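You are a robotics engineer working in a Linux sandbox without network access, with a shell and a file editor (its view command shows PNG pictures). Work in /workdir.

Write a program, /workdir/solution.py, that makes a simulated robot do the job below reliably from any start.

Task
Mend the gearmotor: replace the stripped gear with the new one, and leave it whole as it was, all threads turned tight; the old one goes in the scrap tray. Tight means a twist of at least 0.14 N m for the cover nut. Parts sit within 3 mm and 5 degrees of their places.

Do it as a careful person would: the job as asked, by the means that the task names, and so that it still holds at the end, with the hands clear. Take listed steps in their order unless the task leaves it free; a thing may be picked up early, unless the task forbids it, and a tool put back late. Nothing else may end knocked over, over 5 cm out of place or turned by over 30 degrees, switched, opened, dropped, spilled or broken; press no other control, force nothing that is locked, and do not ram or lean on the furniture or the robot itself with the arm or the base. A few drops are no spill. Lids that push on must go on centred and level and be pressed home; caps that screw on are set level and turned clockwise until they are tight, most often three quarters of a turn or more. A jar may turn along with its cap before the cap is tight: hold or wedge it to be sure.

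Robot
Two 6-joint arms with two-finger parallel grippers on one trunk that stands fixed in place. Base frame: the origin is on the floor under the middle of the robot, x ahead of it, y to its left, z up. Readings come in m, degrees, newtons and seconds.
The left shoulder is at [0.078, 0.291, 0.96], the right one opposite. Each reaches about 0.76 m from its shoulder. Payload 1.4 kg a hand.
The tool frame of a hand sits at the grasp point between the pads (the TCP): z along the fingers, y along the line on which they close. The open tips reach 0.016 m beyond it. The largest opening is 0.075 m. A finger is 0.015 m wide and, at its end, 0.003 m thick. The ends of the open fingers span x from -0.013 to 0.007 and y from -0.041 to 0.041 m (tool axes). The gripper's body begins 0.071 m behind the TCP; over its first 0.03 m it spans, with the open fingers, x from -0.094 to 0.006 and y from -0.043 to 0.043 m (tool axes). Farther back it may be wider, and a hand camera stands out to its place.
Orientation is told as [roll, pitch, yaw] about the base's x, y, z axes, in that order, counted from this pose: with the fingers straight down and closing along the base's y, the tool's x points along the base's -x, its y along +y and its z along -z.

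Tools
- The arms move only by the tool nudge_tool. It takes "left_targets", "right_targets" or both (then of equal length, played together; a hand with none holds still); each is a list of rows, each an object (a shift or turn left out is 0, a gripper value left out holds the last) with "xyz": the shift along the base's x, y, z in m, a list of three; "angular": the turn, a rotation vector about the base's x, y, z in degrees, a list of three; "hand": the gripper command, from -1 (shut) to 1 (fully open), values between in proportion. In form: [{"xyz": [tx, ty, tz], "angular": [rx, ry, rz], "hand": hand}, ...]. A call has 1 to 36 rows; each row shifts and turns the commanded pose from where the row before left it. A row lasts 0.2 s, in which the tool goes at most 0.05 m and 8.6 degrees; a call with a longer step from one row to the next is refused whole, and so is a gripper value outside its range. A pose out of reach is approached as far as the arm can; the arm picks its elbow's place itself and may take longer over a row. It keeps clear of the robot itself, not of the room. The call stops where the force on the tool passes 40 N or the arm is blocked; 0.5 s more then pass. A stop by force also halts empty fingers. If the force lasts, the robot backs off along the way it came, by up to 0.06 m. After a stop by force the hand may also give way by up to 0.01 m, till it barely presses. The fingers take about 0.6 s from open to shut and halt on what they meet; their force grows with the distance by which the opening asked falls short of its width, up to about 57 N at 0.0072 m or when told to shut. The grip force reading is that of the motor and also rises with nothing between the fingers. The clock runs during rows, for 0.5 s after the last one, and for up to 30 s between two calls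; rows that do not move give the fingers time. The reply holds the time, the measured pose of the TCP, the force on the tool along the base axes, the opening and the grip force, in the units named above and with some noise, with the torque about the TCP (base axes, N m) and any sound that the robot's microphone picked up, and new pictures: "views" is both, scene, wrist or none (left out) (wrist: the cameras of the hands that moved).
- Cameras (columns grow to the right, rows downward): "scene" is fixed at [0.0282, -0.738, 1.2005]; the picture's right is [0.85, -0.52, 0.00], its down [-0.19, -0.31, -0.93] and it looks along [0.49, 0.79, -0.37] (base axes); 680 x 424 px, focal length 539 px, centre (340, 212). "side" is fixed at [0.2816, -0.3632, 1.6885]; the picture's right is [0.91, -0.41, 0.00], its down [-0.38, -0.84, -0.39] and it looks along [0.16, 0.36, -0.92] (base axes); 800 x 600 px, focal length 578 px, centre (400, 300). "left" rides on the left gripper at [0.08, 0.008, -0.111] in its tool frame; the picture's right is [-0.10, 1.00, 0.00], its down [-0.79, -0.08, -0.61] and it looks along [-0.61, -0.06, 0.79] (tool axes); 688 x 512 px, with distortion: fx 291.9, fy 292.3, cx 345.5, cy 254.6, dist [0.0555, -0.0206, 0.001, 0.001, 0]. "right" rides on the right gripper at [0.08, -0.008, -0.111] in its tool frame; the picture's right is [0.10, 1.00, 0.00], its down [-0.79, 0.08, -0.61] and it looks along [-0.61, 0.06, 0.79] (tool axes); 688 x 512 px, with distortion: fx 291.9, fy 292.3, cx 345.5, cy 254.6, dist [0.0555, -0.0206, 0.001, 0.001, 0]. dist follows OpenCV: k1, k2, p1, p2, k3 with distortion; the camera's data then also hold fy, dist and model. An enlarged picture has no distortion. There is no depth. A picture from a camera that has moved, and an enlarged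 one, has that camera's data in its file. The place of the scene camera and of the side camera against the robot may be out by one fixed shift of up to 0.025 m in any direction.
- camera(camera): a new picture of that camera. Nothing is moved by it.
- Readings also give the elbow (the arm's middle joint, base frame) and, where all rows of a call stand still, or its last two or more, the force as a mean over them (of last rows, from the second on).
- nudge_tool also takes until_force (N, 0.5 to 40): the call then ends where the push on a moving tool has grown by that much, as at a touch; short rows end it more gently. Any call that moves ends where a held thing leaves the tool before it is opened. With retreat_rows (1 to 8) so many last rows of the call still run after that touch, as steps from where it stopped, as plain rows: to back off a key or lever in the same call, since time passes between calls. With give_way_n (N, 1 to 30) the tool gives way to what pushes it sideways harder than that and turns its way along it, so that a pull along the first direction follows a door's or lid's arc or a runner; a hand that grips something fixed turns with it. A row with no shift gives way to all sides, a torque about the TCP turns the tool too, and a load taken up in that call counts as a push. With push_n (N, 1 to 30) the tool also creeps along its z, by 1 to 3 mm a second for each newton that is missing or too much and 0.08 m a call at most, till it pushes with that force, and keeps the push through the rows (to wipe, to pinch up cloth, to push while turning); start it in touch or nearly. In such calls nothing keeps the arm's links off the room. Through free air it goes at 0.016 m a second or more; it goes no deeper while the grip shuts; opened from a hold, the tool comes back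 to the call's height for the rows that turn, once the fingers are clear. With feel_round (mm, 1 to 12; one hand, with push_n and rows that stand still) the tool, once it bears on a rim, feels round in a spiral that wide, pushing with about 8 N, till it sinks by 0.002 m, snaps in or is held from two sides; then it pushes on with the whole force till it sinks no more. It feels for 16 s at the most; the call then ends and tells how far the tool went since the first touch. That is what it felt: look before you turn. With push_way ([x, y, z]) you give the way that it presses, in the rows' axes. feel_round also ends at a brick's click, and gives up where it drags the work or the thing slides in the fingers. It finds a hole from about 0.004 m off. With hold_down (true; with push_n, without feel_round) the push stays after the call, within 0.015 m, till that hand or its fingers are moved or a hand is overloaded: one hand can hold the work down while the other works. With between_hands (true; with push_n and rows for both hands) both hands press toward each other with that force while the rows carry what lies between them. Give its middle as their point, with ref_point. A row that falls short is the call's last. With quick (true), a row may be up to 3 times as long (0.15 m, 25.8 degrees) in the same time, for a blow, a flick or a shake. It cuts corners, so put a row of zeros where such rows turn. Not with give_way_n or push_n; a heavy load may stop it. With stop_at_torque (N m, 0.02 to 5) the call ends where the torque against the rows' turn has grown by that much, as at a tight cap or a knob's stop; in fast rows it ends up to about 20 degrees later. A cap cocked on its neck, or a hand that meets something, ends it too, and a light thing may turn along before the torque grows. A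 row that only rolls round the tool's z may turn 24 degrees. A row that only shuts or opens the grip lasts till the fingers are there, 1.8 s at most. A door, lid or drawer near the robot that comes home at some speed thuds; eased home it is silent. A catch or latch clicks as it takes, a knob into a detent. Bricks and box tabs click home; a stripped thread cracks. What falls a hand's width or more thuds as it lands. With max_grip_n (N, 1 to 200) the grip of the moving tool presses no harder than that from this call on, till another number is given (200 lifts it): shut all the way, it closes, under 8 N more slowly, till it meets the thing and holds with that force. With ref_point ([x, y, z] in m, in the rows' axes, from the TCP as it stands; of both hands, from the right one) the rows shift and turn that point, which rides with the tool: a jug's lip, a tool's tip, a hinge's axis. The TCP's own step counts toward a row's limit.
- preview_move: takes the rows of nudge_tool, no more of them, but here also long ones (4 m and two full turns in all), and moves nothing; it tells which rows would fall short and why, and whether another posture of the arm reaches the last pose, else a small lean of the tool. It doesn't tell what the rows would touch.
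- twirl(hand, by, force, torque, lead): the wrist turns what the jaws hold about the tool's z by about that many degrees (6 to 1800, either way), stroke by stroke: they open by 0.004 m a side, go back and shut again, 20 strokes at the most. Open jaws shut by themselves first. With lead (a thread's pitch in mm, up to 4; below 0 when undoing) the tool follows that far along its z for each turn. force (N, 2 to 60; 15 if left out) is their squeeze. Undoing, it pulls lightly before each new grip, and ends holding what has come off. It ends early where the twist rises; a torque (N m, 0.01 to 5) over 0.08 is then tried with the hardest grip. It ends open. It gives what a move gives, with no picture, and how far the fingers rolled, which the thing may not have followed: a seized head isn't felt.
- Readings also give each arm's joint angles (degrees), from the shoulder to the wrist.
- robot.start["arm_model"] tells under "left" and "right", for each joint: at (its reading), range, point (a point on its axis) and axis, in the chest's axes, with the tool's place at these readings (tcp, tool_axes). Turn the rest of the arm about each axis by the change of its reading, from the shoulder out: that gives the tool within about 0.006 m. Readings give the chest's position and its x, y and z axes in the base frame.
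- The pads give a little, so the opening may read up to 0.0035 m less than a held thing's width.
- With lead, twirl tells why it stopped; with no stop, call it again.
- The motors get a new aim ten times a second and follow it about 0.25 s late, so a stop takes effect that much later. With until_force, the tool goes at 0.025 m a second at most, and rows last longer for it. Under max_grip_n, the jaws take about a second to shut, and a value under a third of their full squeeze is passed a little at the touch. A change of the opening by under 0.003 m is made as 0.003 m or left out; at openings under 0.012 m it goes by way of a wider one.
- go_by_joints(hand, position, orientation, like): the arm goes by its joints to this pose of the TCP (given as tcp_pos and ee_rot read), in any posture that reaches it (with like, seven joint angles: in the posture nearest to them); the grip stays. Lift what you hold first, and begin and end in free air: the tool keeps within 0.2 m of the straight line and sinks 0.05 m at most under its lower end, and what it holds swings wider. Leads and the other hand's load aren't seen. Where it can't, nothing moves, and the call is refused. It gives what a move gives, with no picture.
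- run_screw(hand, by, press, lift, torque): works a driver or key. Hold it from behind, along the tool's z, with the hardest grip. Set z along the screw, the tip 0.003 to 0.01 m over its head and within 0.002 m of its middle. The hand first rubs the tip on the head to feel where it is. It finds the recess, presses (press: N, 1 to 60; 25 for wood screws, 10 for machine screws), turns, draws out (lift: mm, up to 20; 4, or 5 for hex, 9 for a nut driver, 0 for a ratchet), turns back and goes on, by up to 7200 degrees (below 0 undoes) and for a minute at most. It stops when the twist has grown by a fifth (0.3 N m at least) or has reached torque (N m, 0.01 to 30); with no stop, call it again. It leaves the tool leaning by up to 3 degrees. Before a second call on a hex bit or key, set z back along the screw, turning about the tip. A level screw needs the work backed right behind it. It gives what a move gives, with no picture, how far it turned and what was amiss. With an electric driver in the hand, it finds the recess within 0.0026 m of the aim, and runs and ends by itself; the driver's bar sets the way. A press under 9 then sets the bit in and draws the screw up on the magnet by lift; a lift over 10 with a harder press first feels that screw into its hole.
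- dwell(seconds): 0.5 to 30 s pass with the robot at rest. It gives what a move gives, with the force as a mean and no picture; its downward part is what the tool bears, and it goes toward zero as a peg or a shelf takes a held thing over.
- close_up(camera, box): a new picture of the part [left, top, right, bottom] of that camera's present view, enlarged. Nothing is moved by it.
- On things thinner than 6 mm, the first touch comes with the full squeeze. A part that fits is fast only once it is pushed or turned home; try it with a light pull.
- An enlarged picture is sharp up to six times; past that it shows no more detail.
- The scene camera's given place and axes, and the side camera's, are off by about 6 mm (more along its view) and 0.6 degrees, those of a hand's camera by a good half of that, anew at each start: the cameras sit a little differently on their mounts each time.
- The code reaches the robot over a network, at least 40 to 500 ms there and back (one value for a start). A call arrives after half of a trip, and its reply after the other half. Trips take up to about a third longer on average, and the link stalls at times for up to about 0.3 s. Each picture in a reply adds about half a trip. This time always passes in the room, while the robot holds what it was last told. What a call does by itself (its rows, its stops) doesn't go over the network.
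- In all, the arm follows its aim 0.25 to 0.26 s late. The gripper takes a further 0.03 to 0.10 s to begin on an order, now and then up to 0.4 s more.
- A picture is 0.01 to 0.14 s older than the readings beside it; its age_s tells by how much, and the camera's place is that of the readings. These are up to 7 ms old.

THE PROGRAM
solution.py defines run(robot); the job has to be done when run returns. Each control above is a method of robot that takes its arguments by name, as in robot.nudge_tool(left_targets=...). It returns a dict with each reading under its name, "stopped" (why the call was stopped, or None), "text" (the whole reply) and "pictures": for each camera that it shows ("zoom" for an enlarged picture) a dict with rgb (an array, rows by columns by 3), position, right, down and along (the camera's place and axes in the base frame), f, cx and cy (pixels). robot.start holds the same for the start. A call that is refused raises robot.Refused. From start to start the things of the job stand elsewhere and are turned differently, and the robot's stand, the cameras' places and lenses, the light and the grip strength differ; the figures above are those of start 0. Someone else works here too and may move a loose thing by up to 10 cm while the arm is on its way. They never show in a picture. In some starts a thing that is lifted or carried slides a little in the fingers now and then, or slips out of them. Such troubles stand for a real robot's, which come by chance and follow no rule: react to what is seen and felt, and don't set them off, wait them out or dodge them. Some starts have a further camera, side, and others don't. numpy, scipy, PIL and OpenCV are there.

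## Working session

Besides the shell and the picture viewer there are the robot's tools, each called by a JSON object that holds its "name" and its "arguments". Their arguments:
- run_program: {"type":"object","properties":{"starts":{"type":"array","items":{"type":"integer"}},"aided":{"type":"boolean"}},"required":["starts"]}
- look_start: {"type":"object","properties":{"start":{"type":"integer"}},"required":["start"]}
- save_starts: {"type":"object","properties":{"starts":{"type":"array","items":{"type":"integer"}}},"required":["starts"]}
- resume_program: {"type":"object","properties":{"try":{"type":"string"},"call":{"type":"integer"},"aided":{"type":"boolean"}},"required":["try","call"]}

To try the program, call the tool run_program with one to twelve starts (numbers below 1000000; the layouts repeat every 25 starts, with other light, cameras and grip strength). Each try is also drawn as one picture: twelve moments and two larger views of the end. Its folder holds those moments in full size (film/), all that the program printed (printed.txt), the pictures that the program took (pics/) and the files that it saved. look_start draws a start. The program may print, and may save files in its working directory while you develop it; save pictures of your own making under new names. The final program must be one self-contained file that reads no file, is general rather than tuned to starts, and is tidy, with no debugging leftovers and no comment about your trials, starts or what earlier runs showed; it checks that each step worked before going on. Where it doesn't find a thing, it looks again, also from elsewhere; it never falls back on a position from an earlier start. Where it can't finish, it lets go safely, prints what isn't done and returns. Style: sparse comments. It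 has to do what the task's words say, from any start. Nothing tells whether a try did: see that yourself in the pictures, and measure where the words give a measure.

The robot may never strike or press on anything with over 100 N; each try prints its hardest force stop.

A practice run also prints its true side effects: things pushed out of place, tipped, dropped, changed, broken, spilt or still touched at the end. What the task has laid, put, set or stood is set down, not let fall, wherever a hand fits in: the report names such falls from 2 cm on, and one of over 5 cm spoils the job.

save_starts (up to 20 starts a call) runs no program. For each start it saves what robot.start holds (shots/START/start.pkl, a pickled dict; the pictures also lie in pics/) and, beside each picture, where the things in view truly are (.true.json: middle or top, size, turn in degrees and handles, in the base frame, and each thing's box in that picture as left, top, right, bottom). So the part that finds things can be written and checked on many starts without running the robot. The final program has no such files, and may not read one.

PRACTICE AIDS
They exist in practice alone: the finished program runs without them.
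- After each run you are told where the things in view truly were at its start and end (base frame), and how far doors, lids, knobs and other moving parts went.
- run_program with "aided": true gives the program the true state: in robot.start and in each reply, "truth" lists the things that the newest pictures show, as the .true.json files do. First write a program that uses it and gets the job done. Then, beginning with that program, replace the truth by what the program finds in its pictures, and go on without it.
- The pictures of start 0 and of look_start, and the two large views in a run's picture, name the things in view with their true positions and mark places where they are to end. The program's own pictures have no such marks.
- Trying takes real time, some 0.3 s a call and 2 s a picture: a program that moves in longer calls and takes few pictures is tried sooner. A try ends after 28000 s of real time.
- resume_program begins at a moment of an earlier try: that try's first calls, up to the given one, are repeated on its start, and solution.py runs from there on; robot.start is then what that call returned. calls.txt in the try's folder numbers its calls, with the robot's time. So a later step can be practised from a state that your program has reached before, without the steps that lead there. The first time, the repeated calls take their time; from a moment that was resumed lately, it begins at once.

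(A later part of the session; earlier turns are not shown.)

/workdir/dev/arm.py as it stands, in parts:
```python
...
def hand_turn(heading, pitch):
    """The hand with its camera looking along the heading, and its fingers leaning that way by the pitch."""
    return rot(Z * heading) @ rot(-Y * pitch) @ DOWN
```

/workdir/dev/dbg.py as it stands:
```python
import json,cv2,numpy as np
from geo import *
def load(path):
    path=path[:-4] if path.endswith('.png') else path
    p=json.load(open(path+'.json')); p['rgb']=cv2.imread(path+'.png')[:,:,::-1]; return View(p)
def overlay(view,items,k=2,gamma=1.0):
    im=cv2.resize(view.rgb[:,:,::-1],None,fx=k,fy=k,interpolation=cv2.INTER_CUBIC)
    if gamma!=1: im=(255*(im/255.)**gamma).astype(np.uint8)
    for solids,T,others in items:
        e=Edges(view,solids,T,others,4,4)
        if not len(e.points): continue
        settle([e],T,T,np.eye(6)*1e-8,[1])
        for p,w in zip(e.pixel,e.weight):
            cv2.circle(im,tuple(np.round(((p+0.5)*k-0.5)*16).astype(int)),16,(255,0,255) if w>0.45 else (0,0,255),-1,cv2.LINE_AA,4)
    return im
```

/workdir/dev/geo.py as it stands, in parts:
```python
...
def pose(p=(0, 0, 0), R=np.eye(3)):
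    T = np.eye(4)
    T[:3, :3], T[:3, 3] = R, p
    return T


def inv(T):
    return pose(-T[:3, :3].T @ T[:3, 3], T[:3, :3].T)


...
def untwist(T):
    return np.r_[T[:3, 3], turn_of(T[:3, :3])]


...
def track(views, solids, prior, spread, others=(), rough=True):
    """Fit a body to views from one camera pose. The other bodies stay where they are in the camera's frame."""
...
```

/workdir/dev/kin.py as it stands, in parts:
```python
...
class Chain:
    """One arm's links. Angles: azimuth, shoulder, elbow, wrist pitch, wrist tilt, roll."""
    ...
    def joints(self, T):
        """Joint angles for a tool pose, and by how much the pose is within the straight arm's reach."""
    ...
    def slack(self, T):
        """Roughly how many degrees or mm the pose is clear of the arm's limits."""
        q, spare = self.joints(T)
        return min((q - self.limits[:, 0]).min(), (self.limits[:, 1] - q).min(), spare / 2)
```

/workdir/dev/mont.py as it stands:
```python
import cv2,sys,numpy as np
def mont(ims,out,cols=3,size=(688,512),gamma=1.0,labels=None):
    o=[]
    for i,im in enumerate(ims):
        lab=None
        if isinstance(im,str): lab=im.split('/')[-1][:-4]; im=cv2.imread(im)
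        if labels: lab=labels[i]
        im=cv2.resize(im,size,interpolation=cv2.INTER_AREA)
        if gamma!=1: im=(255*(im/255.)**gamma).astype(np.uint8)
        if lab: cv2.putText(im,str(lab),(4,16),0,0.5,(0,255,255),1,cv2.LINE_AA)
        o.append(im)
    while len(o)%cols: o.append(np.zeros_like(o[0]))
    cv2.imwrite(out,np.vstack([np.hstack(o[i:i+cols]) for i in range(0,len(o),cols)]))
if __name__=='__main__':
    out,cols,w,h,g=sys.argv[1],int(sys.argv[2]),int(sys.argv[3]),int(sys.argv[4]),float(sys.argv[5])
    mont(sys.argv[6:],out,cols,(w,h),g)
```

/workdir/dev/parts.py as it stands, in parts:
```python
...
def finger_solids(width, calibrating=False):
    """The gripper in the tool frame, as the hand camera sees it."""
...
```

{"name": "run_program", "arguments": {"starts": [0,2,5,6,9,13,16,17,18,19,23,24]}}

```text
start 0: the program ran to its end; ended at 32 s after 22 calls; force stops 0; side effects: none; picture: runs/008_start0/film.png
truly, at the start (base frame, m): new gear middle [0.375, -0.094, 0.747], turned 123.0 degrees; black gear middle [0.51, 0.111, 0.807], turned -90.0 degrees; blue gear middle [0.51, 0.085, 0.814], turned -90.0 degrees; gold gear middle [0.51, 0.058, 0.821], turned -90.0 degrees; output gear middle [0.51, 0.029, 0.839], turned -90.0 degrees; gear cover plate middle [0.51, 0.08, 0.841], turned -90.0 degrees; cover nut middle [0.51, 0.178, 0.845], turned -90.0 degrees; cover nut middle [0.51, -0.018, 0.845], turned -90.0 degrees; stripped gear middle [0.51, 0.137, 0.8], turned -90.0 degrees; scrap tray top [0.51, -0.3, 0.744], turned -90.0 degrees; scrap tray middle [0.51, -0.3, 0.757], turned -90.0 degrees
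truly, at the end (base frame, m): new gear middle [0.375, -0.094, 0.747], turned 123.0 degrees; black gear middle [0.51, 0.111, 0.807], turned -90.0 degrees; blue gear middle [0.51, 0.085, 0.814], turned -90.0 degrees; gold gear middle [0.51, 0.058, 0.821], turned -90.0 degrees; output gear middle [0.51, 0.029, 0.839], turned -90.0 degrees; gear cover plate middle [0.51, 0.08, 0.841], turned -90.0 degrees; cover nut middle [0.51, 0.178, 0.845], turned -90.0 degrees; cover nut middle [0.51, -0.018, 0.845], turned -90.0 degrees; stripped gear middle [0.51, 0.137, 0.8], turned -90.0 degrees; scrap tray top [0.51, -0.3, 0.744], turned -90.0 degrees; scrap tray middle [0.51, -0.3, 0.757], turned -90.0 degrees
wall 1798442890.3585649
True [-0.21  0.35  0.66 -0.   -0.   -0.  ]
False [0. 0. 0. 0. 0. 0.]
[ 356.1  112.1 1011.8] None 10.5 20.073310375213623
[432.6 148.9 989. ] None 13.3 26.02558159828186
[474.  327.8 979.3] None 16.5 32.51168203353882
[356.7 361.2 994.6] None 19.5 39.206477880477905
[ 380.2 -117.6 1012.3] None 22.0 44.29439926147461
[ 468.7 -161.8  992.1] None 25.2 51.17974400520325
[ 532.8 -321.2  973. ] None 27.8 56.77710747718811
[ 392.6 -349.9  991.1] None 31.1 64.20647716522217
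wall 1798442956.6332145

start 2: the program ran to its end; ended at 23 s after 22 calls; force stops 0; side effects: none; picture: runs/008_start2/film.png
truly, at the start (base frame, m): new gear middle [0.344, -0.148, 0.75], turned -134.0 degrees; black gear middle [0.41, 0.161, 0.807], turned -90.0 degrees; blue gear middle [0.41, 0.135, 0.814], turned -90.0 degrees; gold gear middle [0.41, 0.108, 0.821], turned -90.0 degrees; output gear middle [0.41, 0.079, 0.839], turned -90.0 degrees; gear cover plate middle [0.41, 0.13, 0.841], turned -90.0 degrees; cover nut middle [0.41, 0.228, 0.845], turned -90.0 degrees; cover nut middle [0.41, 0.032, 0.845], turned -90.0 degrees; stripped gear middle [0.41, 0.187, 0.8], turned -90.0 degrees; scrap tray top [0.41, -0.25, 0.744], turned -90.0 degrees; scrap tray middle [0.41, -0.25, 0.757], turned -90.0 degrees; leaflet middle [0.7, 0.147, 0.873], turned -107.0 degrees
truly, at the end (base frame, m): new gear middle [0.344, -0.148, 0.75], turned -134.0 degrees; black gear middle [0.41, 0.161, 0.807], turned -90.0 degrees; blue gear middle [0.41, 0.135, 0.814], turned -90.0 degrees; gold gear middle [0.41, 0.108, 0.821], turned -90.0 degrees; output gear middle [0.41, 0.079, 0.839], turned -90.0 degrees; gear cover plate middle [0.41, 0.13, 0.841], turned -90.0 degrees; cover nut middle [0.41, 0.228, 0.845], turned -90.0 degrees; cover nut middle [0.41, 0.032, 0.845], turned -90.0 degrees; stripped gear middle [0.41, 0.187, 0.8], turned -90.0 degrees; scrap tray top [0.41, -0.25, 0.744], turned -90.0 degrees; scrap tray middle [0.41, -0.25, 0.757], turned -90.0 degrees; leaflet middle [0.7, 0.147, 0.873], turned -107.0 degrees
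wall 1798442878.2399821
True [-0.36  4.65  0.   -0.    0.   -0.  ]
True [-3.52 -1.41  1.92  0.   -0.   -0.  ]
[ 355.7  128.3 1013.2] None 8.4 18.79720115661621
[424.9 171.1 989.8] None 10.6 24.011614084243774
[470.6 300.8 966.3] None 12.4 28.55960249900818
[366.1 335.3 979. ] None 14.7 34.8414990901947
[ 369.5 -156.5 1017.1] None 16.6 39.98922085762024
[ 452.9 -213.7  993.5] None 18.7 45.01079869270325
[ 523.6 -339.3  958.9] None 20.6 50.08067750930786
[ 397.1 -371.4  971.3] None 23.3 55.858442544937134
wall 1798442935.620041

start 5: the program ran to its end; ended at 31 s after 22 calls; force stops 0; side effects: none; picture: runs/008_start5/film.png
truly, at the start (base frame, m): new gear middle [0.554, -0.043, 0.747], turned -126.0 degrees; black gear middle [0.46, 0.061, 0.807], turned -90.0 degrees; blue gear middle [0.46, 0.035, 0.814], turned -90.0 degrees; gold gear middle [0.46, 0.008, 0.821], turned -90.0 degrees; output gear middle [0.46, -0.021, 0.839], turned -90.0 degrees; gear cover plate middle [0.46, 0.03, 0.841], turned -90.0 degrees; cover nut middle [0.46, 0.128, 0.845], turned -90.0 degrees; cover nut middle [0.46, -0.068, 0.845], turned -90.0 degrees; stripped gear middle [0.46, 0.087, 0.8], turned -90.0 degrees; scrap tray top [0.438, -0.286, 0.744], turned -153.0 degrees; scrap tray middle [0.438, -0.286, 0.757], turned -153.0 degrees
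truly, at the end (base frame, m): new gear middle [0.554, -0.043, 0.747], turned -126.0 degrees; black gear middle [0.46, 0.061, 0.807], turned -90.0 degrees; blue gear middle [0.46, 0.035, 0.814], turned -90.0 degrees; gold gear middle [0.46, 0.008, 0.821], turned -90.0 degrees; output gear middle [0.46, -0.021, 0.839], turned -90.0 degrees; gear cover plate middle [0.46, 0.03, 0.841], turned -90.0 degrees; cover nut middle [0.46, 0.128, 0.845], turned -90.0 degrees; cover nut middle [0.46, -0.068, 0.845], turned -90.0 degrees; stripped gear middle [0.46, 0.087, 0.8], turned -90.0 degrees; scrap tray top [0.438, -0.286, 0.744], turned -153.0 degrees; scrap tray middle [0.438, -0.286, 0.757], turned -153.0 degrees
wall 1798442887.1396616
True [ 0.84 -1.41  0.63  0.    0.    0.  ]
True [-0.08  0.47 -2.44  0.   -0.   -0.  ]
[ 360.2  143.2 1012.9] None 10.9 21.37974786758423
[432.9 196.3 987.9] None 13.7 28.048422813415527
[488.4 315.7 959.7] None 16.4 33.93965148925781
[375.5 348.5 968.4] None 19.6 41.982457876205444
[ 352.8 -138.4 1014.2] None 22.0 46.93204045295715
[ 423.1 -187.1  990.8] None 25.1 53.04138708114624
[ 469.4 -309.9  966.3] None 27.7 58.41413378715515
[ 366.5 -341.8  975.6] None 30.7 65.7942521572113
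wall 1798442955.15052

start 6: the program ran to its end; ended at 33 s after 22 calls; force stops 0; side effects: none; picture: runs/008_start6/film.png
truly, at the start (base frame, m): new gear middle [0.582, 0.218, 0.747], turned -110.0 degrees; black gear middle [0.51, 0.261, 0.807], turned -90.0 degrees; blue gear middle [0.51, 0.235, 0.814], turned -90.0 degrees; gold gear middle [0.51, 0.208, 0.821], turned -90.0 degrees; output gear middle [0.51, 0.179, 0.839], turned -90.0 degrees; gear cover plate middle [0.51, 0.23, 0.841], turned -90.0 degrees; cover nut middle [0.51, 0.328, 0.845], turned -90.0 degrees; cover nut middle [0.51, 0.132, 0.845], turned -90.0 degrees; stripped gear middle [0.51, 0.287, 0.8], turned -90.0 degrees; scrap tray top [0.51, -0.15, 0.744], turned -90.0 degrees; scrap tray middle [0.51, -0.15, 0.757], turned -90.0 degrees
truly, at the end (base frame, m): new gear middle [0.582, 0.218, 0.747], turned -110.0 degrees; black gear middle [0.51, 0.261, 0.807], turned -90.0 degrees; blue gear middle [0.51, 0.235, 0.814], turned -90.0 degrees; gold gear middle [0.51, 0.208, 0.821], turned -90.0 degrees; output gear middle [0.51, 0.179, 0.839], turned -90.0 degrees; gear cover plate middle [0.51, 0.23, 0.841], turned -90.0 degrees; cover nut middle [0.51, 0.328, 0.845], turned -90.0 degrees; cover nut middle [0.51, 0.132, 0.845], turned -90.0 degrees; stripped gear middle [0.51, 0.287, 0.8], turned -90.0 degrees; scrap tray top [0.51, -0.15, 0.744], turned -90.0 degrees; scrap tray middle [0.51, -0.15, 0.757], turned -90.0 degrees
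wall 1798442840.5718164
True [-0.54 -0.99 -1.58  0.    0.    0.  ]
False [0. 0. 0. 0. 0. 0.]
[ 336.5  142.7 1019.1] None 10.3 21.621672868728638
[405.2 190.  999.5] None 13.4 29.17012333869934
[444.4 315.5 982.8] None 16.0 35.16543984413147
[341.8 349.6 991.5] None 18.8 41.94984316825867
[ 336.9 -100.5 1010.4] None 22.1 49.217963218688965
[ 407.8 -148.   991.8] None 25.9 56.85270428657532
[ 440.  -333.8  992.7] None 29.4 64.6171977519989
[ 334.6 -367.1 1003.3] None 32.1 71.08482646942139
wall 1798442913.661999

start 9: the program ran to its end; ended at 30 s after 22 calls; force stops 0; side effects: none; picture: runs/008_start9/film.png
truly, at the start (base frame, m): new gear middle [0.54, 0.04, 0.747], turned -20.0 degrees; black gear middle [0.46, 0.161, 0.807], turned -90.0 degrees; blue gear middle [0.46, 0.135, 0.814], turned -90.0 degrees; gold gear middle [0.46, 0.108, 0.821], turned -90.0 degrees; output gear middle [0.46, 0.079, 0.839], turned -90.0 degrees; gear cover plate middle [0.46, 0.13, 0.841], turned -90.0 degrees; cover nut middle [0.46, 0.228, 0.845], turned -90.0 degrees; cover nut middle [0.46, 0.032, 0.845], turned -90.0 degrees; stripped gear middle [0.46, 0.187, 0.8], turned -90.0 degrees; scrap tray top [0.46, -0.25, 0.744], turned -90.0 degrees; scrap tray middle [0.46, -0.25, 0.757], turned -90.0 degrees; leaflet middle [0.711, 0.109, 0.873], turned -85.0 degrees
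truly, at the end (base frame, m): new gear middle [0.54, 0.04, 0.747], turned -20.0 degrees; black gear middle [0.46, 0.161, 0.807], turned -90.0 degrees; blue gear middle [0.46, 0.135, 0.814], turned -90.0 degrees; gold gear middle [0.46, 0.108, 0.821], turned -90.0 degrees; output gear middle [0.46, 0.079, 0.839], turned -90.0 degrees; gear cover plate middle [0.46, 0.13, 0.841], turned -90.0 degrees; cover nut middle [0.46, 0.228, 0.845], turned -90.0 degrees; cover nut middle [0.46, 0.032, 0.845], turned -90.0 degrees; stripped gear middle [0.46, 0.187, 0.8], turned -90.0 degrees; scrap tray top [0.46, -0.25, 0.744], turned -90.0 degrees; scrap tray middle [0.46, -0.25, 0.757], turned -90.0 degrees; leaflet middle [0.711, 0.109, 0.873], turned -85.0 degrees
wall 1798442887.3710334
False [0. 0. 0. 0. 0. 0.]
False [0. 0. 0. 0. 0. 0.]
[ 354.6  144.8 1015. ] None 10.1 21.780942916870117
[422.8 197.2 990.8] None 12.8 27.287222146987915
[467.4 316.5 965.3] None 15.4 33.78905773162842
[366.  350.5 973.2] None 18.3 39.96826958656311
[ 363.8 -159.9 1015.9] None 20.9 46.15041399002075
[ 435.4 -221.7  991. ] None 23.6 51.49459457397461
[ 484.3 -341.6  955.8] None 25.9 56.92076349258423
[ 378.4 -375.2  964.1] None 29.0 63.91613984107971
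wall 1798442953.8761137

start 13: the program ran to its end; ended at 27 s after 22 calls; force stops 0; side effects: none; picture: runs/008_start13/film.png
truly, at the start (base frame, m): new gear middle [0.368, -0.083, 0.751], turned -112.0 degrees; black gear middle [0.46, 0.161, 0.807], turned -90.0 degrees; blue gear middle [0.46, 0.135, 0.814], turned -90.0 degrees; gold gear middle [0.46, 0.108, 0.821], turned -90.0 degrees; output gear middle [0.46, 0.079, 0.839], turned -90.0 degrees; gear cover plate middle [0.46, 0.13, 0.841], turned -90.0 degrees; cover nut middle [0.46, 0.228, 0.845], turned -90.0 degrees; cover nut middle [0.46, 0.032, 0.845], turned -90.0 degrees; stripped gear middle [0.46, 0.187, 0.8], turned -90.0 degrees; scrap tray top [0.46, -0.25, 0.744], turned -90.0 degrees; scrap tray middle [0.46, -0.25, 0.757], turned -90.0 degrees; leaflet middle [0.659, 0.149, 0.873], turned -80.0 degrees
truly, at the end (base frame, m): new gear middle [0.368, -0.083, 0.751], turned -112.0 degrees; black gear middle [0.46, 0.161, 0.807], turned -90.0 degrees; blue gear middle [0.46, 0.135, 0.814], turned -90.0 degrees; gold gear middle [0.46, 0.108, 0.821], turned -90.0 degrees; output gear middle [0.46, 0.079, 0.839], turned -90.0 degrees; gear cover plate middle [0.46, 0.13, 0.841], turned -90.0 degrees; cover nut middle [0.46, 0.228, 0.845], turned -90.0 degrees; cover nut middle [0.46, 0.032, 0.845], turned -90.0 degrees; stripped gear middle [0.46, 0.187, 0.8], turned -90.0 degrees; scrap tray top [0.46, -0.25, 0.744], turned -90.0 degrees; scrap tray middle [0.46, -0.25, 0.757], turned -90.0 degrees; leaflet middle [0.659, 0.149, 0.873], turned -80.0 degrees
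wall 1798442793.6614425
True [ 0.68  0.25 -2.95  0.    0.    0.  ]
False [0. 0. 0. 0. 0. 0.]
[ 343.2  126.1 1015.9] None 9.5 17.97766900062561
[411.5 166.4 995.3] None 12.0 23.929574728012085
[449.4 330.1 984. ] None 14.8 29.789678812026978
[343.7 363.4 998.8] None 17.4 36.857866287231445
[ 364.2 -149.8 1016.3] None 19.7 42.62876772880554
[ 442.5 -204.8  995.6] None 22.1 49.14459228515625
[ 509.5 -332.2  968.2] None 24.2 55.726051568984985
[ 381.6 -362.6  978.9] None 27.0 62.488083600997925
wall 1798442859.4984112

start 16: the program ran to its end; ended at 23 s after 22 calls; force stops 0; side effects: none; picture: runs/008_start16/film.png
truly, at the start (base frame, m): new gear middle [0.472, -0.338, 0.751], turned 100.0 degrees; black gear middle [0.51, -0.211, 0.807], turned -135.0 degrees; blue gear middle [0.491, -0.23, 0.814], turned -135.0 degrees; gold gear middle [0.472, -0.249, 0.821], turned -135.0 degrees; output gear middle [0.452, -0.27, 0.839], turned -135.0 degrees; gear cover plate middle [0.488, -0.233, 0.841], turned -135.0 degrees; cover nut middle [0.557, -0.164, 0.845], turned -135.0 degrees; cover nut middle [0.419, -0.303, 0.845], turned -135.0 degrees; stripped gear middle [0.528, -0.193, 0.8], turned -135.0 degrees; scrap tray top [0.219, -0.502, 0.744], turned -135.0 degrees; scrap tray middle [0.219, -0.502, 0.757], turned -135.0 degrees; leaflet middle [0.649, -0.478, 0.873], turned -149.0 degrees
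truly, at the end (base frame, m): new gear middle [0.472, -0.338, 0.751], turned 100.0 degrees; black gear middle [0.51, -0.211, 0.807], turned -135.0 degrees; blue gear middle [0.491, -0.23, 0.814], turned -135.0 degrees; gold gear middle [0.472, -0.249, 0.821], turned -135.0 degrees; output gear middle [0.452, -0.27, 0.839], turned -135.0 degrees; gear cover plate middle [0.488, -0.233, 0.841], turned -135.0 degrees; cover nut middle [0.557, -0.164, 0.845], turned -135.0 degrees; cover nut middle [0.419, -0.303, 0.845], turned -135.0 degrees; stripped gear middle [0.528, -0.193, 0.8], turned -135.0 degrees; scrap tray top [0.219, -0.502, 0.744], turned -135.0 degrees; scrap tray middle [0.219, -0.502, 0.757], turned -135.0 degrees; leaflet middle [0.649, -0.478, 0.873], turned -149.0 degrees
wall 1798442834.009871
False [0. 0. 0. 0. 0. 0.]
True [ 1.6   0.73 -2.01  0.   -0.   -0.  ]
[ 346.5  140.7 1018. ] None 7.0 16.030434131622314
[420.2 186.3 997.7] None 9.4 23.351198196411133
[471.6 316.4 979.7] None 11.5 29.59427809715271
[359.1 352.  991.8] None 13.8 35.7888126373291
[ 356.8 -169.1 1020.4] None 16.1 42.246463775634766
[ 435.7 -230.1 1000.5] None 18.6 47.70391607284546
[ 492.  -371.3  980.5] None 20.6 53.094992876052856
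[ 371.3 -401.7  988.6] None 22.9 58.71090316772461
wall 1798442894.9649107

start 17: the program ran to its end; ended at 23 s after 22 calls; force stops 0; side effects: none; picture: runs/008_start17/film.png
truly, at the start (base frame, m): new gear middle [0.452, -0.302, 0.747], turned 170.0 degrees; black gear middle [0.475, -0.176, 0.807], turned -135.0 degrees; blue gear middle [0.456, -0.195, 0.814], turned -135.0 degrees; gold gear middle [0.437, -0.214, 0.821], turned -135.0 degrees; output gear middle [0.416, -0.234, 0.839], turned -135.0 degrees; gear cover plate middle [0.453, -0.198, 0.841], turned -135.0 degrees; cover nut middle [0.522, -0.129, 0.845], turned -135.0 degrees; cover nut middle [0.383, -0.267, 0.845], turned -135.0 degrees; stripped gear middle [0.493, -0.158, 0.8], turned -135.0 degrees; scrap tray top [0.184, -0.467, 0.744], turned -135.0 degrees; scrap tray middle [0.184, -0.467, 0.757], turned -135.0 degrees; leaflet middle [0.544, -0.46, 0.873], turned -129.0 degrees
truly, at the end (base frame, m): new gear middle [0.452, -0.302, 0.747], turned 170.0 degrees; black gear middle [0.475, -0.176, 0.807], turned -135.0 degrees; blue gear middle [0.456, -0.195, 0.814], turned -135.0 degrees; gold gear middle [0.437, -0.214, 0.821], turned -135.0 degrees; output gear middle [0.416, -0.234, 0.839], turned -135.0 degrees; gear cover plate middle [0.453, -0.198, 0.841], turned -135.0 degrees; cover nut middle [0.522, -0.129, 0.845], turned -135.0 degrees; cover nut middle [0.383, -0.267, 0.845], turned -135.0 degrees; stripped gear middle [0.493, -0.158, 0.8], turned -135.0 degrees; scrap tray top [0.184, -0.467, 0.744], turned -135.0 degrees; leaflet middle [0.544, -0.46, 0.873], turned -129.0 degrees; scrap tray middle [0.184, -0.467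, 0.757], turned -135.0 degrees
wall 1798442841.8679721
False [0. 0. 0. 0. 0. 0.]
True [ 4.6   0.76  2.59  0.   -0.   -0.  ]
[ 345.9  149.9 1018.6] None 7.5 20.224590301513672
[417.1 206.  997.9] None 9.8 27.01953411102295
[457.9 329.9 976. ] None 11.7 32.52220320701599
[354.1 362.9 984.3] None 14.1 38.46990394592285
[ 352.5 -175.8 1019.7] None 16.5 44.92021417617798
[ 419.4 -245.2  998.6] None 18.9 50.46444606781006
[ 460.6 -385.3  970.7] None 20.8 56.05686020851135
[ 353.4 -417.6  979. ] None 23.1 61.38598871231079
wall 1798442904.8917277

start 18: the program ran to its end; ended at 23 s after 22 calls; force stops 0; side effects: none; picture: runs/008_start18/film.png
truly, at the start (base frame, m): new gear middle [0.563, 0.166, 0.753], turned -88.0 degrees; black gear middle [0.51, 0.161, 0.807], turned -90.0 degrees; blue gear middle [0.51, 0.135, 0.814], turned -90.0 degrees; gold gear middle [0.51, 0.108, 0.821], turned -90.0 degrees; output gear middle [0.51, 0.079, 0.839], turned -90.0 degrees; gear cover plate middle [0.51, 0.13, 0.841], turned -90.0 degrees; cover nut middle [0.51, 0.228, 0.845], turned -90.0 degrees; cover nut middle [0.51, 0.032, 0.845], turned -90.0 degrees; stripped gear middle [0.51, 0.187, 0.8], turned -90.0 degrees; scrap tray top [0.51, -0.25, 0.744], turned -90.0 degrees; scrap tray middle [0.51, -0.25, 0.757], turned -90.0 degrees
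truly, at the end (base frame, m): new gear middle [0.563, 0.166, 0.753], turned -88.0 degrees; black gear middle [0.51, 0.161, 0.807], turned -90.0 degrees; blue gear middle [0.51, 0.135, 0.814], turned -90.0 degrees; gold gear middle [0.51, 0.108, 0.821], turned -90.0 degrees; output gear middle [0.51, 0.079, 0.839], turned -90.0 degrees; gear cover plate middle [0.51, 0.13, 0.841], turned -90.0 degrees; cover nut middle [0.51, 0.228, 0.845], turned -90.0 degrees; cover nut middle [0.51, 0.032, 0.845], turned -90.0 degrees; stripped gear middle [0.51, 0.187, 0.8], turned -90.0 degrees; scrap tray top [0.51, -0.25, 0.744], turned -90.0 degrees; scrap tray middle [0.51, -0.25, 0.757], turned -90.0 degrees
wall 1798442793.8629456
True [-2.34  0.68  7.07  0.    0.   -0.  ]
False [0. 0. 0. 0. 0. 0.]
[ 354.6  169.  1018.8] None 8.0 15.77276086807251
[430.7 232.9 995.3] None 10.2 21.230613231658936
[482.6 366.1 967.8] None 12.1 25.60279154777527
[368.2 397.1 974.4] None 14.5 31.826404571533203
[ 363.4 -156.9 1012.3] None 16.4 36.00886106491089
[ 434.2 -215.9  986.1] None 18.5 41.37429857254028
[ 480.5 -339.7  949.8] None 20.3 47.42344641685486
[ 377.8 -370.9  954.9] None 22.8 53.40291357040405
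wall 1798442849.6950774

start 19: the program ran to its end; ended at 33 s after 22 calls; force stops 0; side effects: none; picture: runs/008_start19/film.png
truly, at the start (base frame, m): new gear middle [0.436, 0.145, 0.747], turned -44.0 degrees; black gear middle [0.51, 0.161, 0.807], turned -90.0 degrees; blue gear middle [0.51, 0.135, 0.814], turned -90.0 degrees; gold gear middle [0.51, 0.108, 0.821], turned -90.0 degrees; output gear middle [0.51, 0.079, 0.839], turned -90.0 degrees; gear cover plate middle [0.51, 0.13, 0.841], turned -90.0 degrees; cover nut middle [0.51, 0.228, 0.845], turned -90.0 degrees; cover nut middle [0.51, 0.032, 0.845], turned -90.0 degrees; stripped gear middle [0.51, 0.187, 0.8], turned -90.0 degrees; scrap tray top [0.551, -0.093, 0.744], turned -51.0 degrees; scrap tray middle [0.551, -0.093, 0.757], turned -51.0 degrees
truly, at the end (base frame, m): new gear middle [0.436, 0.145, 0.747], turned -44.0 degrees; black gear middle [0.51, 0.161, 0.807], turned -90.0 degrees; blue gear middle [0.51, 0.135, 0.814], turned -90.0 degrees; gold gear middle [0.51, 0.108, 0.821], turned -90.0 degrees; output gear middle [0.51, 0.079, 0.839], turned -90.0 degrees; gear cover plate middle [0.51, 0.13, 0.841], turned -90.0 degrees; cover nut middle [0.51, 0.228, 0.845], turned -90.0 degrees; cover nut middle [0.51, 0.032, 0.845], turned -90.0 degrees; stripped gear middle [0.51, 0.187, 0.8], turned -90.0 degrees; scrap tray top [0.551, -0.093, 0.744], turned -51.0 degrees; scrap tray middle [0.551, -0.093, 0.757], turned -51.0 degrees
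wall 1798442838.4115324
True [ 2.81  2.61  5.3  -0.    0.   -0.  ]
True [ 1.06 -1.22  1.72  0.   -0.   -0.  ]
[ 354.5  149.5 1014.4] None 10.3 22.982348680496216
[424.  204.  990.3] None 13.1 30.754048824310303
[468.4 323.6 962.3] None 15.9 37.35742163658142
[365.1 357.6 971.4] None 19.2 44.79761004447937
[ 341.4 -111.3 1010.9] None 22.2 51.59648132324219
[ 410.5 -155.3  989.6] None 25.6 58.73002648353577
[ 448.3 -317.1  983.8] None 28.9 65.35960030555725
[ 343.8 -351.   996.4] None 31.9 71.96693420410156
wall 1798442912.4872587

start 23: the program ran to its end; ended at 27 s after 22 calls; force stops 0; side effects: none; picture: runs/008_start23/film.png
truly, at the start (base frame, m): new gear middle [0.45, -0.101, 0.752], turned 2.0 degrees; black gear middle [0.51, 0.061, 0.807], turned -90.0 degrees; blue gear middle [0.51, 0.035, 0.814], turned -90.0 degrees; gold gear middle [0.51, 0.008, 0.821], turned -90.0 degrees; output gear middle [0.51, -0.021, 0.839], turned -90.0 degrees; gear cover plate middle [0.51, 0.03, 0.841], turned -90.0 degrees; cover nut middle [0.51, 0.128, 0.845], turned -90.0 degrees; cover nut middle [0.51, -0.068, 0.845], turned -90.0 degrees; stripped gear middle [0.51, 0.087, 0.8], turned -90.0 degrees; scrap tray top [0.51, -0.35, 0.744], turned -90.0 degrees; scrap tray middle [0.51, -0.35, 0.757], turned -90.0 degrees
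truly, at the end (base frame, m): new gear middle [0.45, -0.101, 0.752], turned 2.0 degrees; black gear middle [0.51, 0.061, 0.807], turned -90.0 degrees; blue gear middle [0.51, 0.035, 0.814], turned -90.0 degrees; gold gear middle [0.51, 0.008, 0.821], turned -90.0 degrees; output gear middle [0.51, -0.021, 0.839], turned -90.0 degrees; gear cover plate middle [0.51, 0.03, 0.841], turned -90.0 degrees; cover nut middle [0.51, 0.128, 0.845], turned -90.0 degrees; cover nut middle [0.51, -0.068, 0.845], turned -90.0 degrees; stripped gear middle [0.51, 0.087, 0.8], turned -90.0 degrees; scrap tray top [0.51, -0.35, 0.744], turned -90.0 degrees; scrap tray middle [0.51, -0.35, 0.757], turned -90.0 degrees
wall 1798442796.1892126
True [-0.59  2.3   0.44 -0.   -0.   -0.  ]
False [0. 0. 0. 0. 0. 0.]
[ 334.6  179.  1024.2] None 8.9 16.621509552001953
[ 402.1  243.6 1008.7] None 11.9 22.716001272201538
[429.5 384.3 994.1] None 14.3 28.15431523323059
[ 326.4  417.1 1003.8] None 16.7 33.4853732585907
[ 361.6 -162.8 1014.6] None 18.9 39.62719774246216
[ 433.2 -223.6  989.1] None 21.4 47.089959383010864
[ 478.7 -349.8  954.1] None 23.7 54.03395414352417
[ 376.  -382.5  962.4] None 26.5 61.63185906410217
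wall 1798442860.0989153

start 24: the program ran to its end; ended at 24 s after 22 calls; force stops 0; side effects: none; picture: runs/008_start24/film.png
truly, at the start (base frame, m): new gear middle [0.304, -0.209, 0.747], turned 14.0 degrees; black gear middle [0.46, 0.111, 0.807], turned -90.0 degrees; blue gear middle [0.46, 0.085, 0.814], turned -90.0 degrees; gold gear middle [0.46, 0.058, 0.821], turned -90.0 degrees; output gear middle [0.46, 0.029, 0.839], turned -90.0 degrees; gear cover plate middle [0.46, 0.08, 0.841], turned -90.0 degrees; cover nut middle [0.46, 0.178, 0.845], turned -90.0 degrees; cover nut middle [0.46, -0.018, 0.845], turned -90.0 degrees; stripped gear middle [0.46, 0.137, 0.8], turned -90.0 degrees; scrap tray top [0.46, -0.3, 0.744], turned -90.0 degrees; leaflet middle [0.63, 0.113, 0.873], turned -90.0 degrees; scrap tray middle [0.46, -0.3, 0.757], turned -90.0 degrees
truly, at the end (base frame, m): new gear middle [0.304, -0.209, 0.747], turned 14.0 degrees; black gear middle [0.46, 0.111, 0.807], turned -90.0 degrees; blue gear middle [0.46, 0.085, 0.814], turned -90.0 degrees; gold gear middle [0.46, 0.058, 0.821], turned -90.0 degrees; output gear middle [0.46, 0.029, 0.839], turned -90.0 degrees; gear cover plate middle [0.46, 0.08, 0.841], turned -90.0 degrees; cover nut middle [0.46, 0.178, 0.845], turned -90.0 degrees; cover nut middle [0.46, -0.018, 0.845], turned -90.0 degrees; stripped gear middle [0.46, 0.137, 0.8], turned -90.0 degrees; scrap tray top [0.46, -0.3, 0.744], turned -90.0 degrees; scrap tray middle [0.46, -0.3, 0.757], turned -90.0 degrees; leaflet middle [0.63, 0.113, 0.873], turned -90.0 degrees
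wall 1798442796.4315023
False [0. 0. 0. 0. 0. 0.]
False [0. 0. 0. 0. 0. 0.]
[ 362.4  139.3 1013.1] None 8.6 16.840335845947266
[431.5 189.2 990.4] None 10.6 21.331396341323853
[484.4 304.2 960.2] None 12.4 25.75677728652954
[379.1 340.9 966.7] None 15.0 32.12557077407837
[ 344.5  -98.2 1009.2] None 17.0 37.09385418891907
[ 417.8 -138.1  988.3] None 19.6 43.39722490310669
[ 451.9 -323.3  990.5] None 22.2 50.07579255104065
[ 343.8 -358.  1001.1] None 24.2 56.00961780548096
wall 1798442854.1812077
```

```bash
cd /workdir; grep -H wall runs/*/printed.txt
```

```text
runs/008_start0/printed.txt:wall 1798442890.3585649
runs/008_start0/printed.txt:wall 1798442956.6332145
runs/008_start13/printed.txt:wall 1798442793.6614425
runs/008_start13/printed.txt:wall 1798442859.4984112
runs/008_start16/printed.txt:wall 1798442834.009871
runs/008_start16/printed.txt:wall 1798442894.9649107
runs/008_start17/printed.txt:wall 1798442841.8679721
runs/008_start17/printed.txt:wall 1798442904.8917277
runs/008_start18/printed.txt:wall 1798442793.8629456
runs/008_start18/printed.txt:wall 1798442849.6950774
runs/008_start19/printed.txt:wall 1798442838.4115324
runs/008_start19/printed.txt:wall 1798442912.4872587
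runs/008_start2/printed.txt:wall 1798442878.2399821
runs/008_start2/printed.txt:wall 1798442935.620041
runs/008_start23/printed.txt:wall 1798442796.1892126
runs/008_start23/printed.txt:wall 1798442860.0989153
runs/008_start24/printed.txt:wall 1798442796.4315023
runs/008_start24/printed.txt:wall 1798442854.1812077
runs/008_start5/printed.txt:wall 1798442887.1396616
runs/008_start5/printed.txt:wall 1798442955.15052
runs/008_start6/printed.txt:wall 1798442840.5718164
runs/008_start6/printed.txt:wall 1798442913.661999
runs/008_start9/printed.txt:wall 1798442887.3710334
runs/008_start9/printed.txt:wall 1798442953.8761137
```

```bash
cd /workdir; cat > dev/t_s.py <<'EOF'
from arm import *
import pickle
np.set_printoptions(suppress=True,linewidth=200,precision=1)
d=pickle.load(open('/workdir/runs/008_start5/survey.pkl','rb'))
c=Chain(d['start'],'left'); print(c.limits.T, c.base,c.upper,c.fore,c.drop,c.wrist)
for x,y in((330,80),(480,100),(500,330),(330,360)):
  for z in (980,1020,1060):
    print(x,y,z,[round(c.slack(pose([x,y,z],hand_turn(0,p))),0) for p in (-10,0,10,20,30)], c.joints(pose([x,y,z],hand_turn(0,0)))[0])
EOF
cd dev; python3 t_s.py; cd ..; ls runs/008_start5/pics; python3 dev/mont.py /tmp/m.png 4 516 384 0.8 runs/008_start5/pics/0{0[1-9],[12]?}_*.png
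```

```text
[[-173.  -88.    2.  -88.    2. -118.]
 [ 148.  118.  175.   88.  178.  118.]] [ 59.8 300.2 960. ] 264.0010606039302 252.2529880893386 74.07959465833018 [ -44.     0.  -166.2]
330 80 980 [np.float64(-4.0), np.float64(7.0), np.float64(17.0), np.float64(27.0), np.float64(36.0)] [-35.   25.2  73.7  81.1  90.  -35. ]
330 80 1020 [np.float64(-15.0), np.float64(-3.0), np.float64(7.0), np.float64(17.0), np.float64(27.0)] [-35.   27.   61.8  91.2  90.  -35. ]
330 80 1060 [np.float64(-36.0), np.float64(-16.0), np.float64(-4.0), np.float64(7.0), np.float64(18.0)] [-35.   32.   44.3 103.7  90.  -35. ]
480 100 980 [np.float64(-32.0), np.float64(-17.0), np.float64(-10.0), np.float64(16.0), np.float64(34.0)] [-23.3  61.8  13.8 104.4  90.  -23.3]
480 100 1020 [np.float64(-41.0), np.float64(-27.0), np.float64(-13.0), np.float64(4.0), np.float64(22.0)] [-23.3  58.3  13.8 108.   90.  -23.3]
480 100 1060 [np.float64(-51.0), np.float64(-38.0), np.float64(-24.0), np.float64(-10.0), np.float64(9.0)] [-23.3  55.   13.8 111.2  90.  -23.3]
500 330 980 [np.float64(-24.0), np.float64(-17.0), np.float64(5.0), np.float64(25.0), np.float64(41.0)] [  3.5  60.8  13.8 105.5  90.    3.5]
500 330 1020 [np.float64(-33.0), np.float64(-21.0), np.float64(-14.0), np.float64(14.0), np.float64(32.0)] [  3.5  57.2  13.8 109.1  90.    3.5]
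500 330 1060 [np.float64(-44.0), np.float64(-30.0), np.float64(-17.0), np.float64(-2.0), np.float64(21.0)] [  3.5  53.8  13.8 112.4  90.    3.5]
330 360 980 [np.float64(2.0), np.float64(12.0), np.float64(21.0), np.float64(31.0), np.float64(41.0)] [10.8 10.4 93.2 76.4 90.  10.8]
330 360 1020 [np.float64(-8.0), np.float64(2.0), np.float64(12.0), np.float64(22.0), np.float64(33.0)] [10.8 11.1 83.2 85.6 90.  10.8]
330 360 1060 [np.float64(-18.0), np.float64(-8.0), np.float64(3.0), np.float64(13.0), np.float64(24.0)] [10.8 13.6 70.8 95.6 90.  10.8]
000_left.json
000_left.png
000_right.json
000_right.png
000_scene.json
000_scene.png
000_side.json
000_side.png
003_zoom.json
003_zoom.png
007_zoom.json
007_zoom.png
010_left.json
010_left.png
012_left.json
012_left.png
015_left.json
015_left.png
017_left.json
017_left.png
020_right.json
020_right.png
022_right.json
022_right.png
025_right.json
025_right.png
027_right.json
027_right.png
```

View /tmp/m.png

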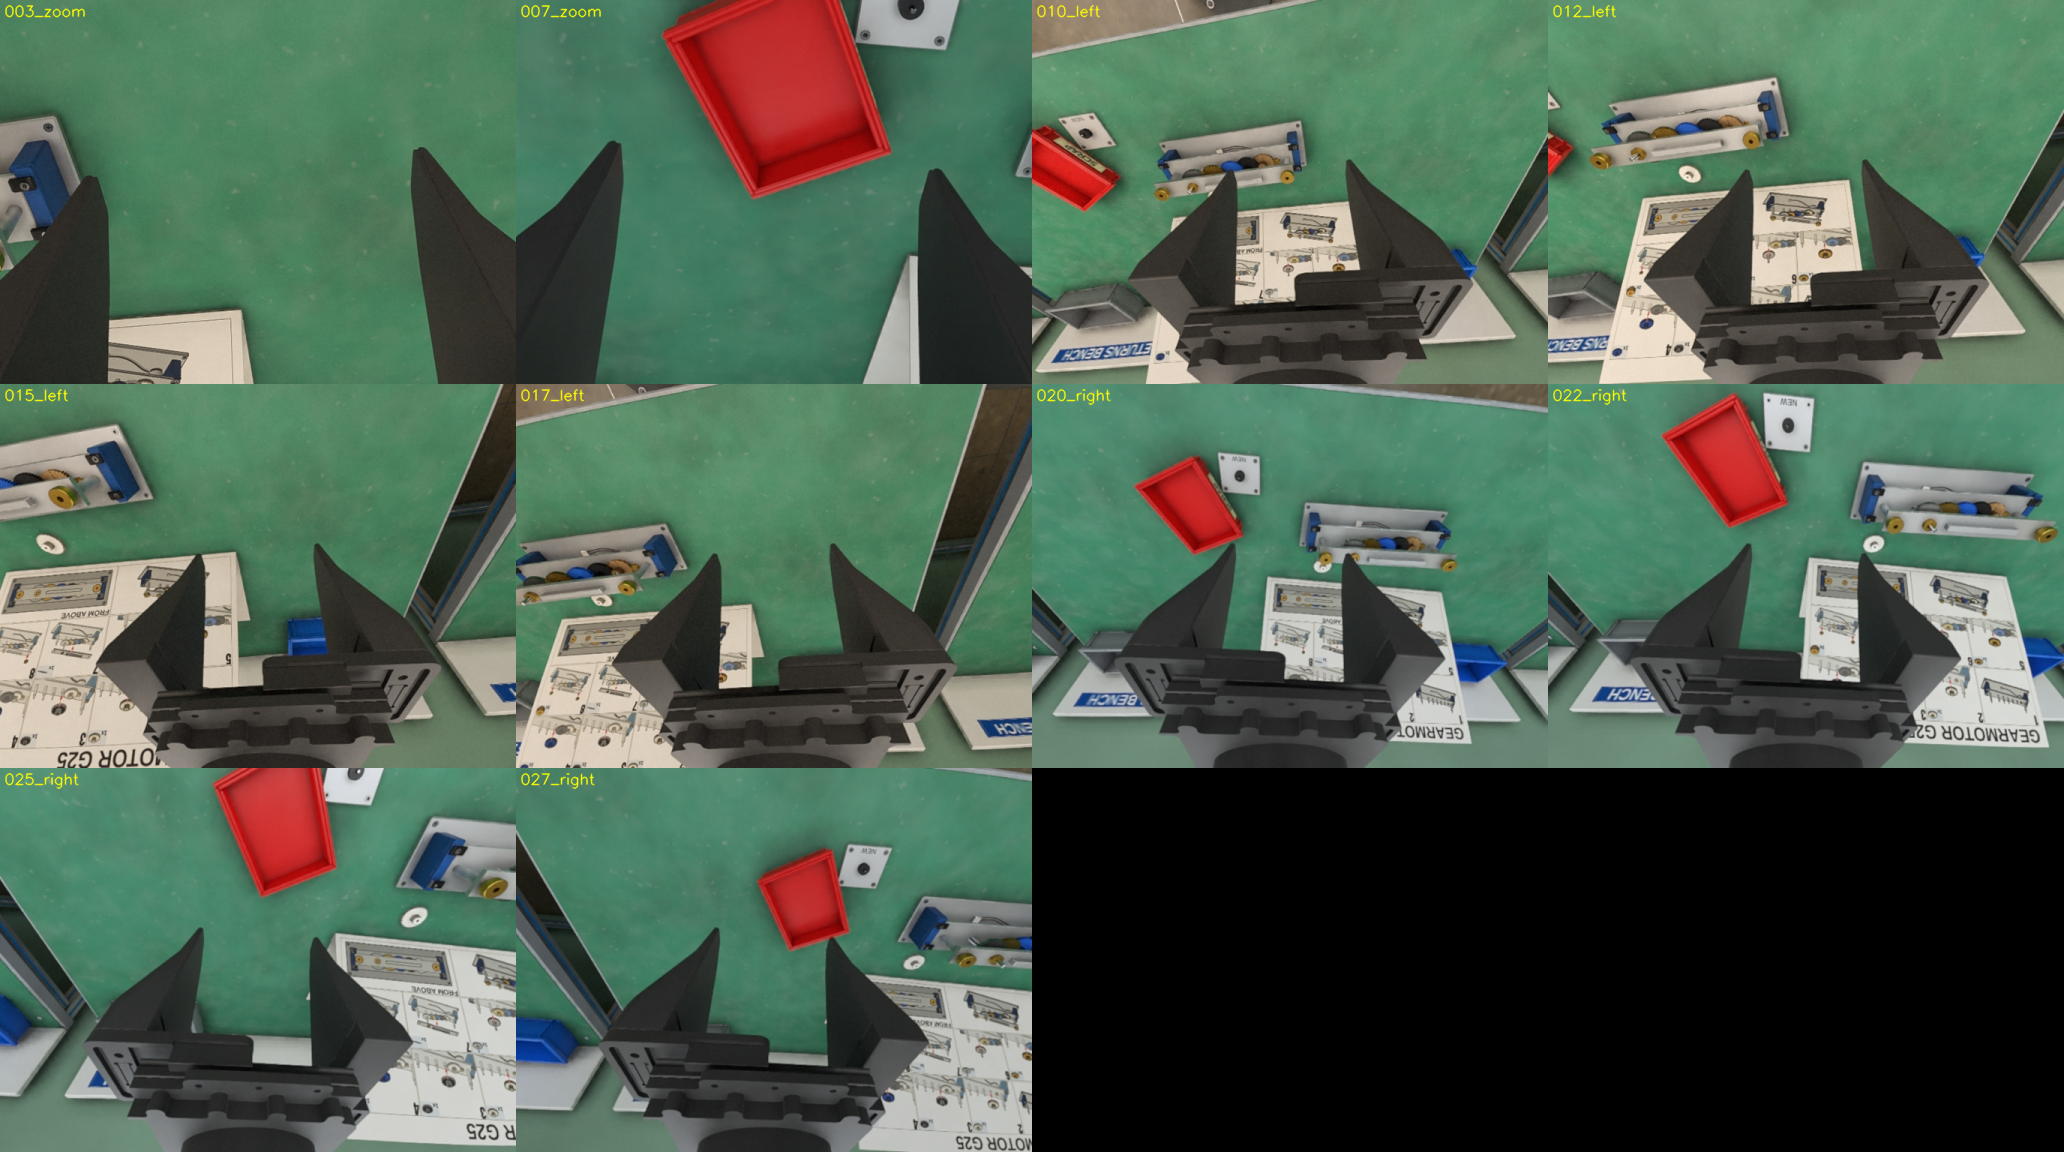

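```bash
cd /workdir; cat > dev/t_cal.py <<'EOF'
from arm import *
from dbg import *
import pickle,glob,sys
np.set_printoptions(suppress=True,linewidth=200,precision=2)
ims=[]
for s in [0,2,5,6,9,13,16,17,18,19,23,24]:
    D=f'/workdir/runs/008_start{s}'
    d=pickle.load(open(D+'/survey.pkl','rb'))
    for f,sh in zip(sorted(glob.glob(D+'/pics/*zoom.png')),(d['shots'][0],d['shots'][4])):
        v=load(f); S=finger_solids(sh['width'],True)
        T,info,met=track([v],S,inv(sh['mount']),np.diag([3.5]*3+[.01]*3)**2)
        print(s,sh['side'],round(sh['width'],1),round(met,2),(inv(T)[:3,3]-sh['mount'][:3,3]),untwist(inv(sh['mount'])@inv(T))[:3])
        ims.append(cv2.resize(overlay(v,[(S,T,[])],1,0.6)[130:400],None,fx=.75,fy=.75))
cv2.imwrite('/tmp/m.png',np.vstack([np.hstack(ims[i:i+4]) for i in range(0,24,4)]))
EOF
cd dev; python3 t_cal.py
```

```text
0 left 75.1 0.84 [-0.66 -0.28  0.31] [-0.21  0.35  0.66]
0 right 75.1 0.59 [ 4.57 -1.68 -7.01] [-1.22  0.55 -8.43]
2 left 75.1 0.88 [-3.63 -0.72 -2.84] [-0.36  4.65  0.  ]
2 right 75.1 0.85 [-0.4  -3.5   2.38] [-3.52 -1.41  1.92]
5 left 75.0 0.87 [0.65 0.91 1.36] [ 0.84 -1.41  0.63]
5 right 75.0 0.9 [ 1.11 -0.19 -2.21] [-0.08  0.47 -2.44]
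6 left 75.0 0.83 [ 1.79 -0.37 -0.64] [-0.54 -0.99 -1.58]
6 right 75.0 0.54 [-3.67 -0.37 10.78] [-0.72 -3.72 10.75]
9 left 75.1 0.73 [-5.32  3.2   5.26] [3.7  0.71 7.21]
9 right 75.1 0.65 [-5.6  -0.3   1.56] [-0.84  3.44  4.63]
13 left 75.0 0.75 [ 1.54  0.84 -2.48] [ 0.68  0.25 -2.95]
13 right 75.0 0.6 [ 3.56 -2.97 -3.08] [-2.6  -1.13 -4.79]
16 left 75.1 0.32 [ 6.71 -1.44 -2.62] [-2.07 -3.57 -6.08]
16 right 75.1 0.82 [ 0.81  1.52 -2.04] [ 1.6   0.73 -2.01]
17 left 75.0 0.47 [-1.09  0.23  2.35] [ 0.33 -0.6   2.5 ]
17 right 75.0 0.83 [-1.72  4.79  1.59] [4.6  0.76 2.59]
18 left 75.0 0.78 [-4.62 -2.81  5.17] [-2.34  0.68  7.07]
18 right 75.0 0.73 [-0.18  1.37 -3.01] [ 1.35  2.09 -2.19]
19 left 75.0 0.77 [-5.55  2.28  2.61] [2.81 2.61 5.3 ]
19 right 75.0 0.86 [0.02 1.06 2.11] [ 1.06 -1.22  1.72]
23 left 75.1 0.88 [-2.02 -0.79 -1.06] [-0.59  2.3   0.44]
23 right 75.1 0.58 [ 0.6  -2.31 -4.21] [-2.23  1.93 -3.84]
24 left 75.0 0.75 [ 3.37  0.69 -4.47] [ 0.38  0.03 -5.63]
24 right 75.0 0.63 [ 3.75 -2.13 -4.38] [-1.74 -0.43 -5.88]
```

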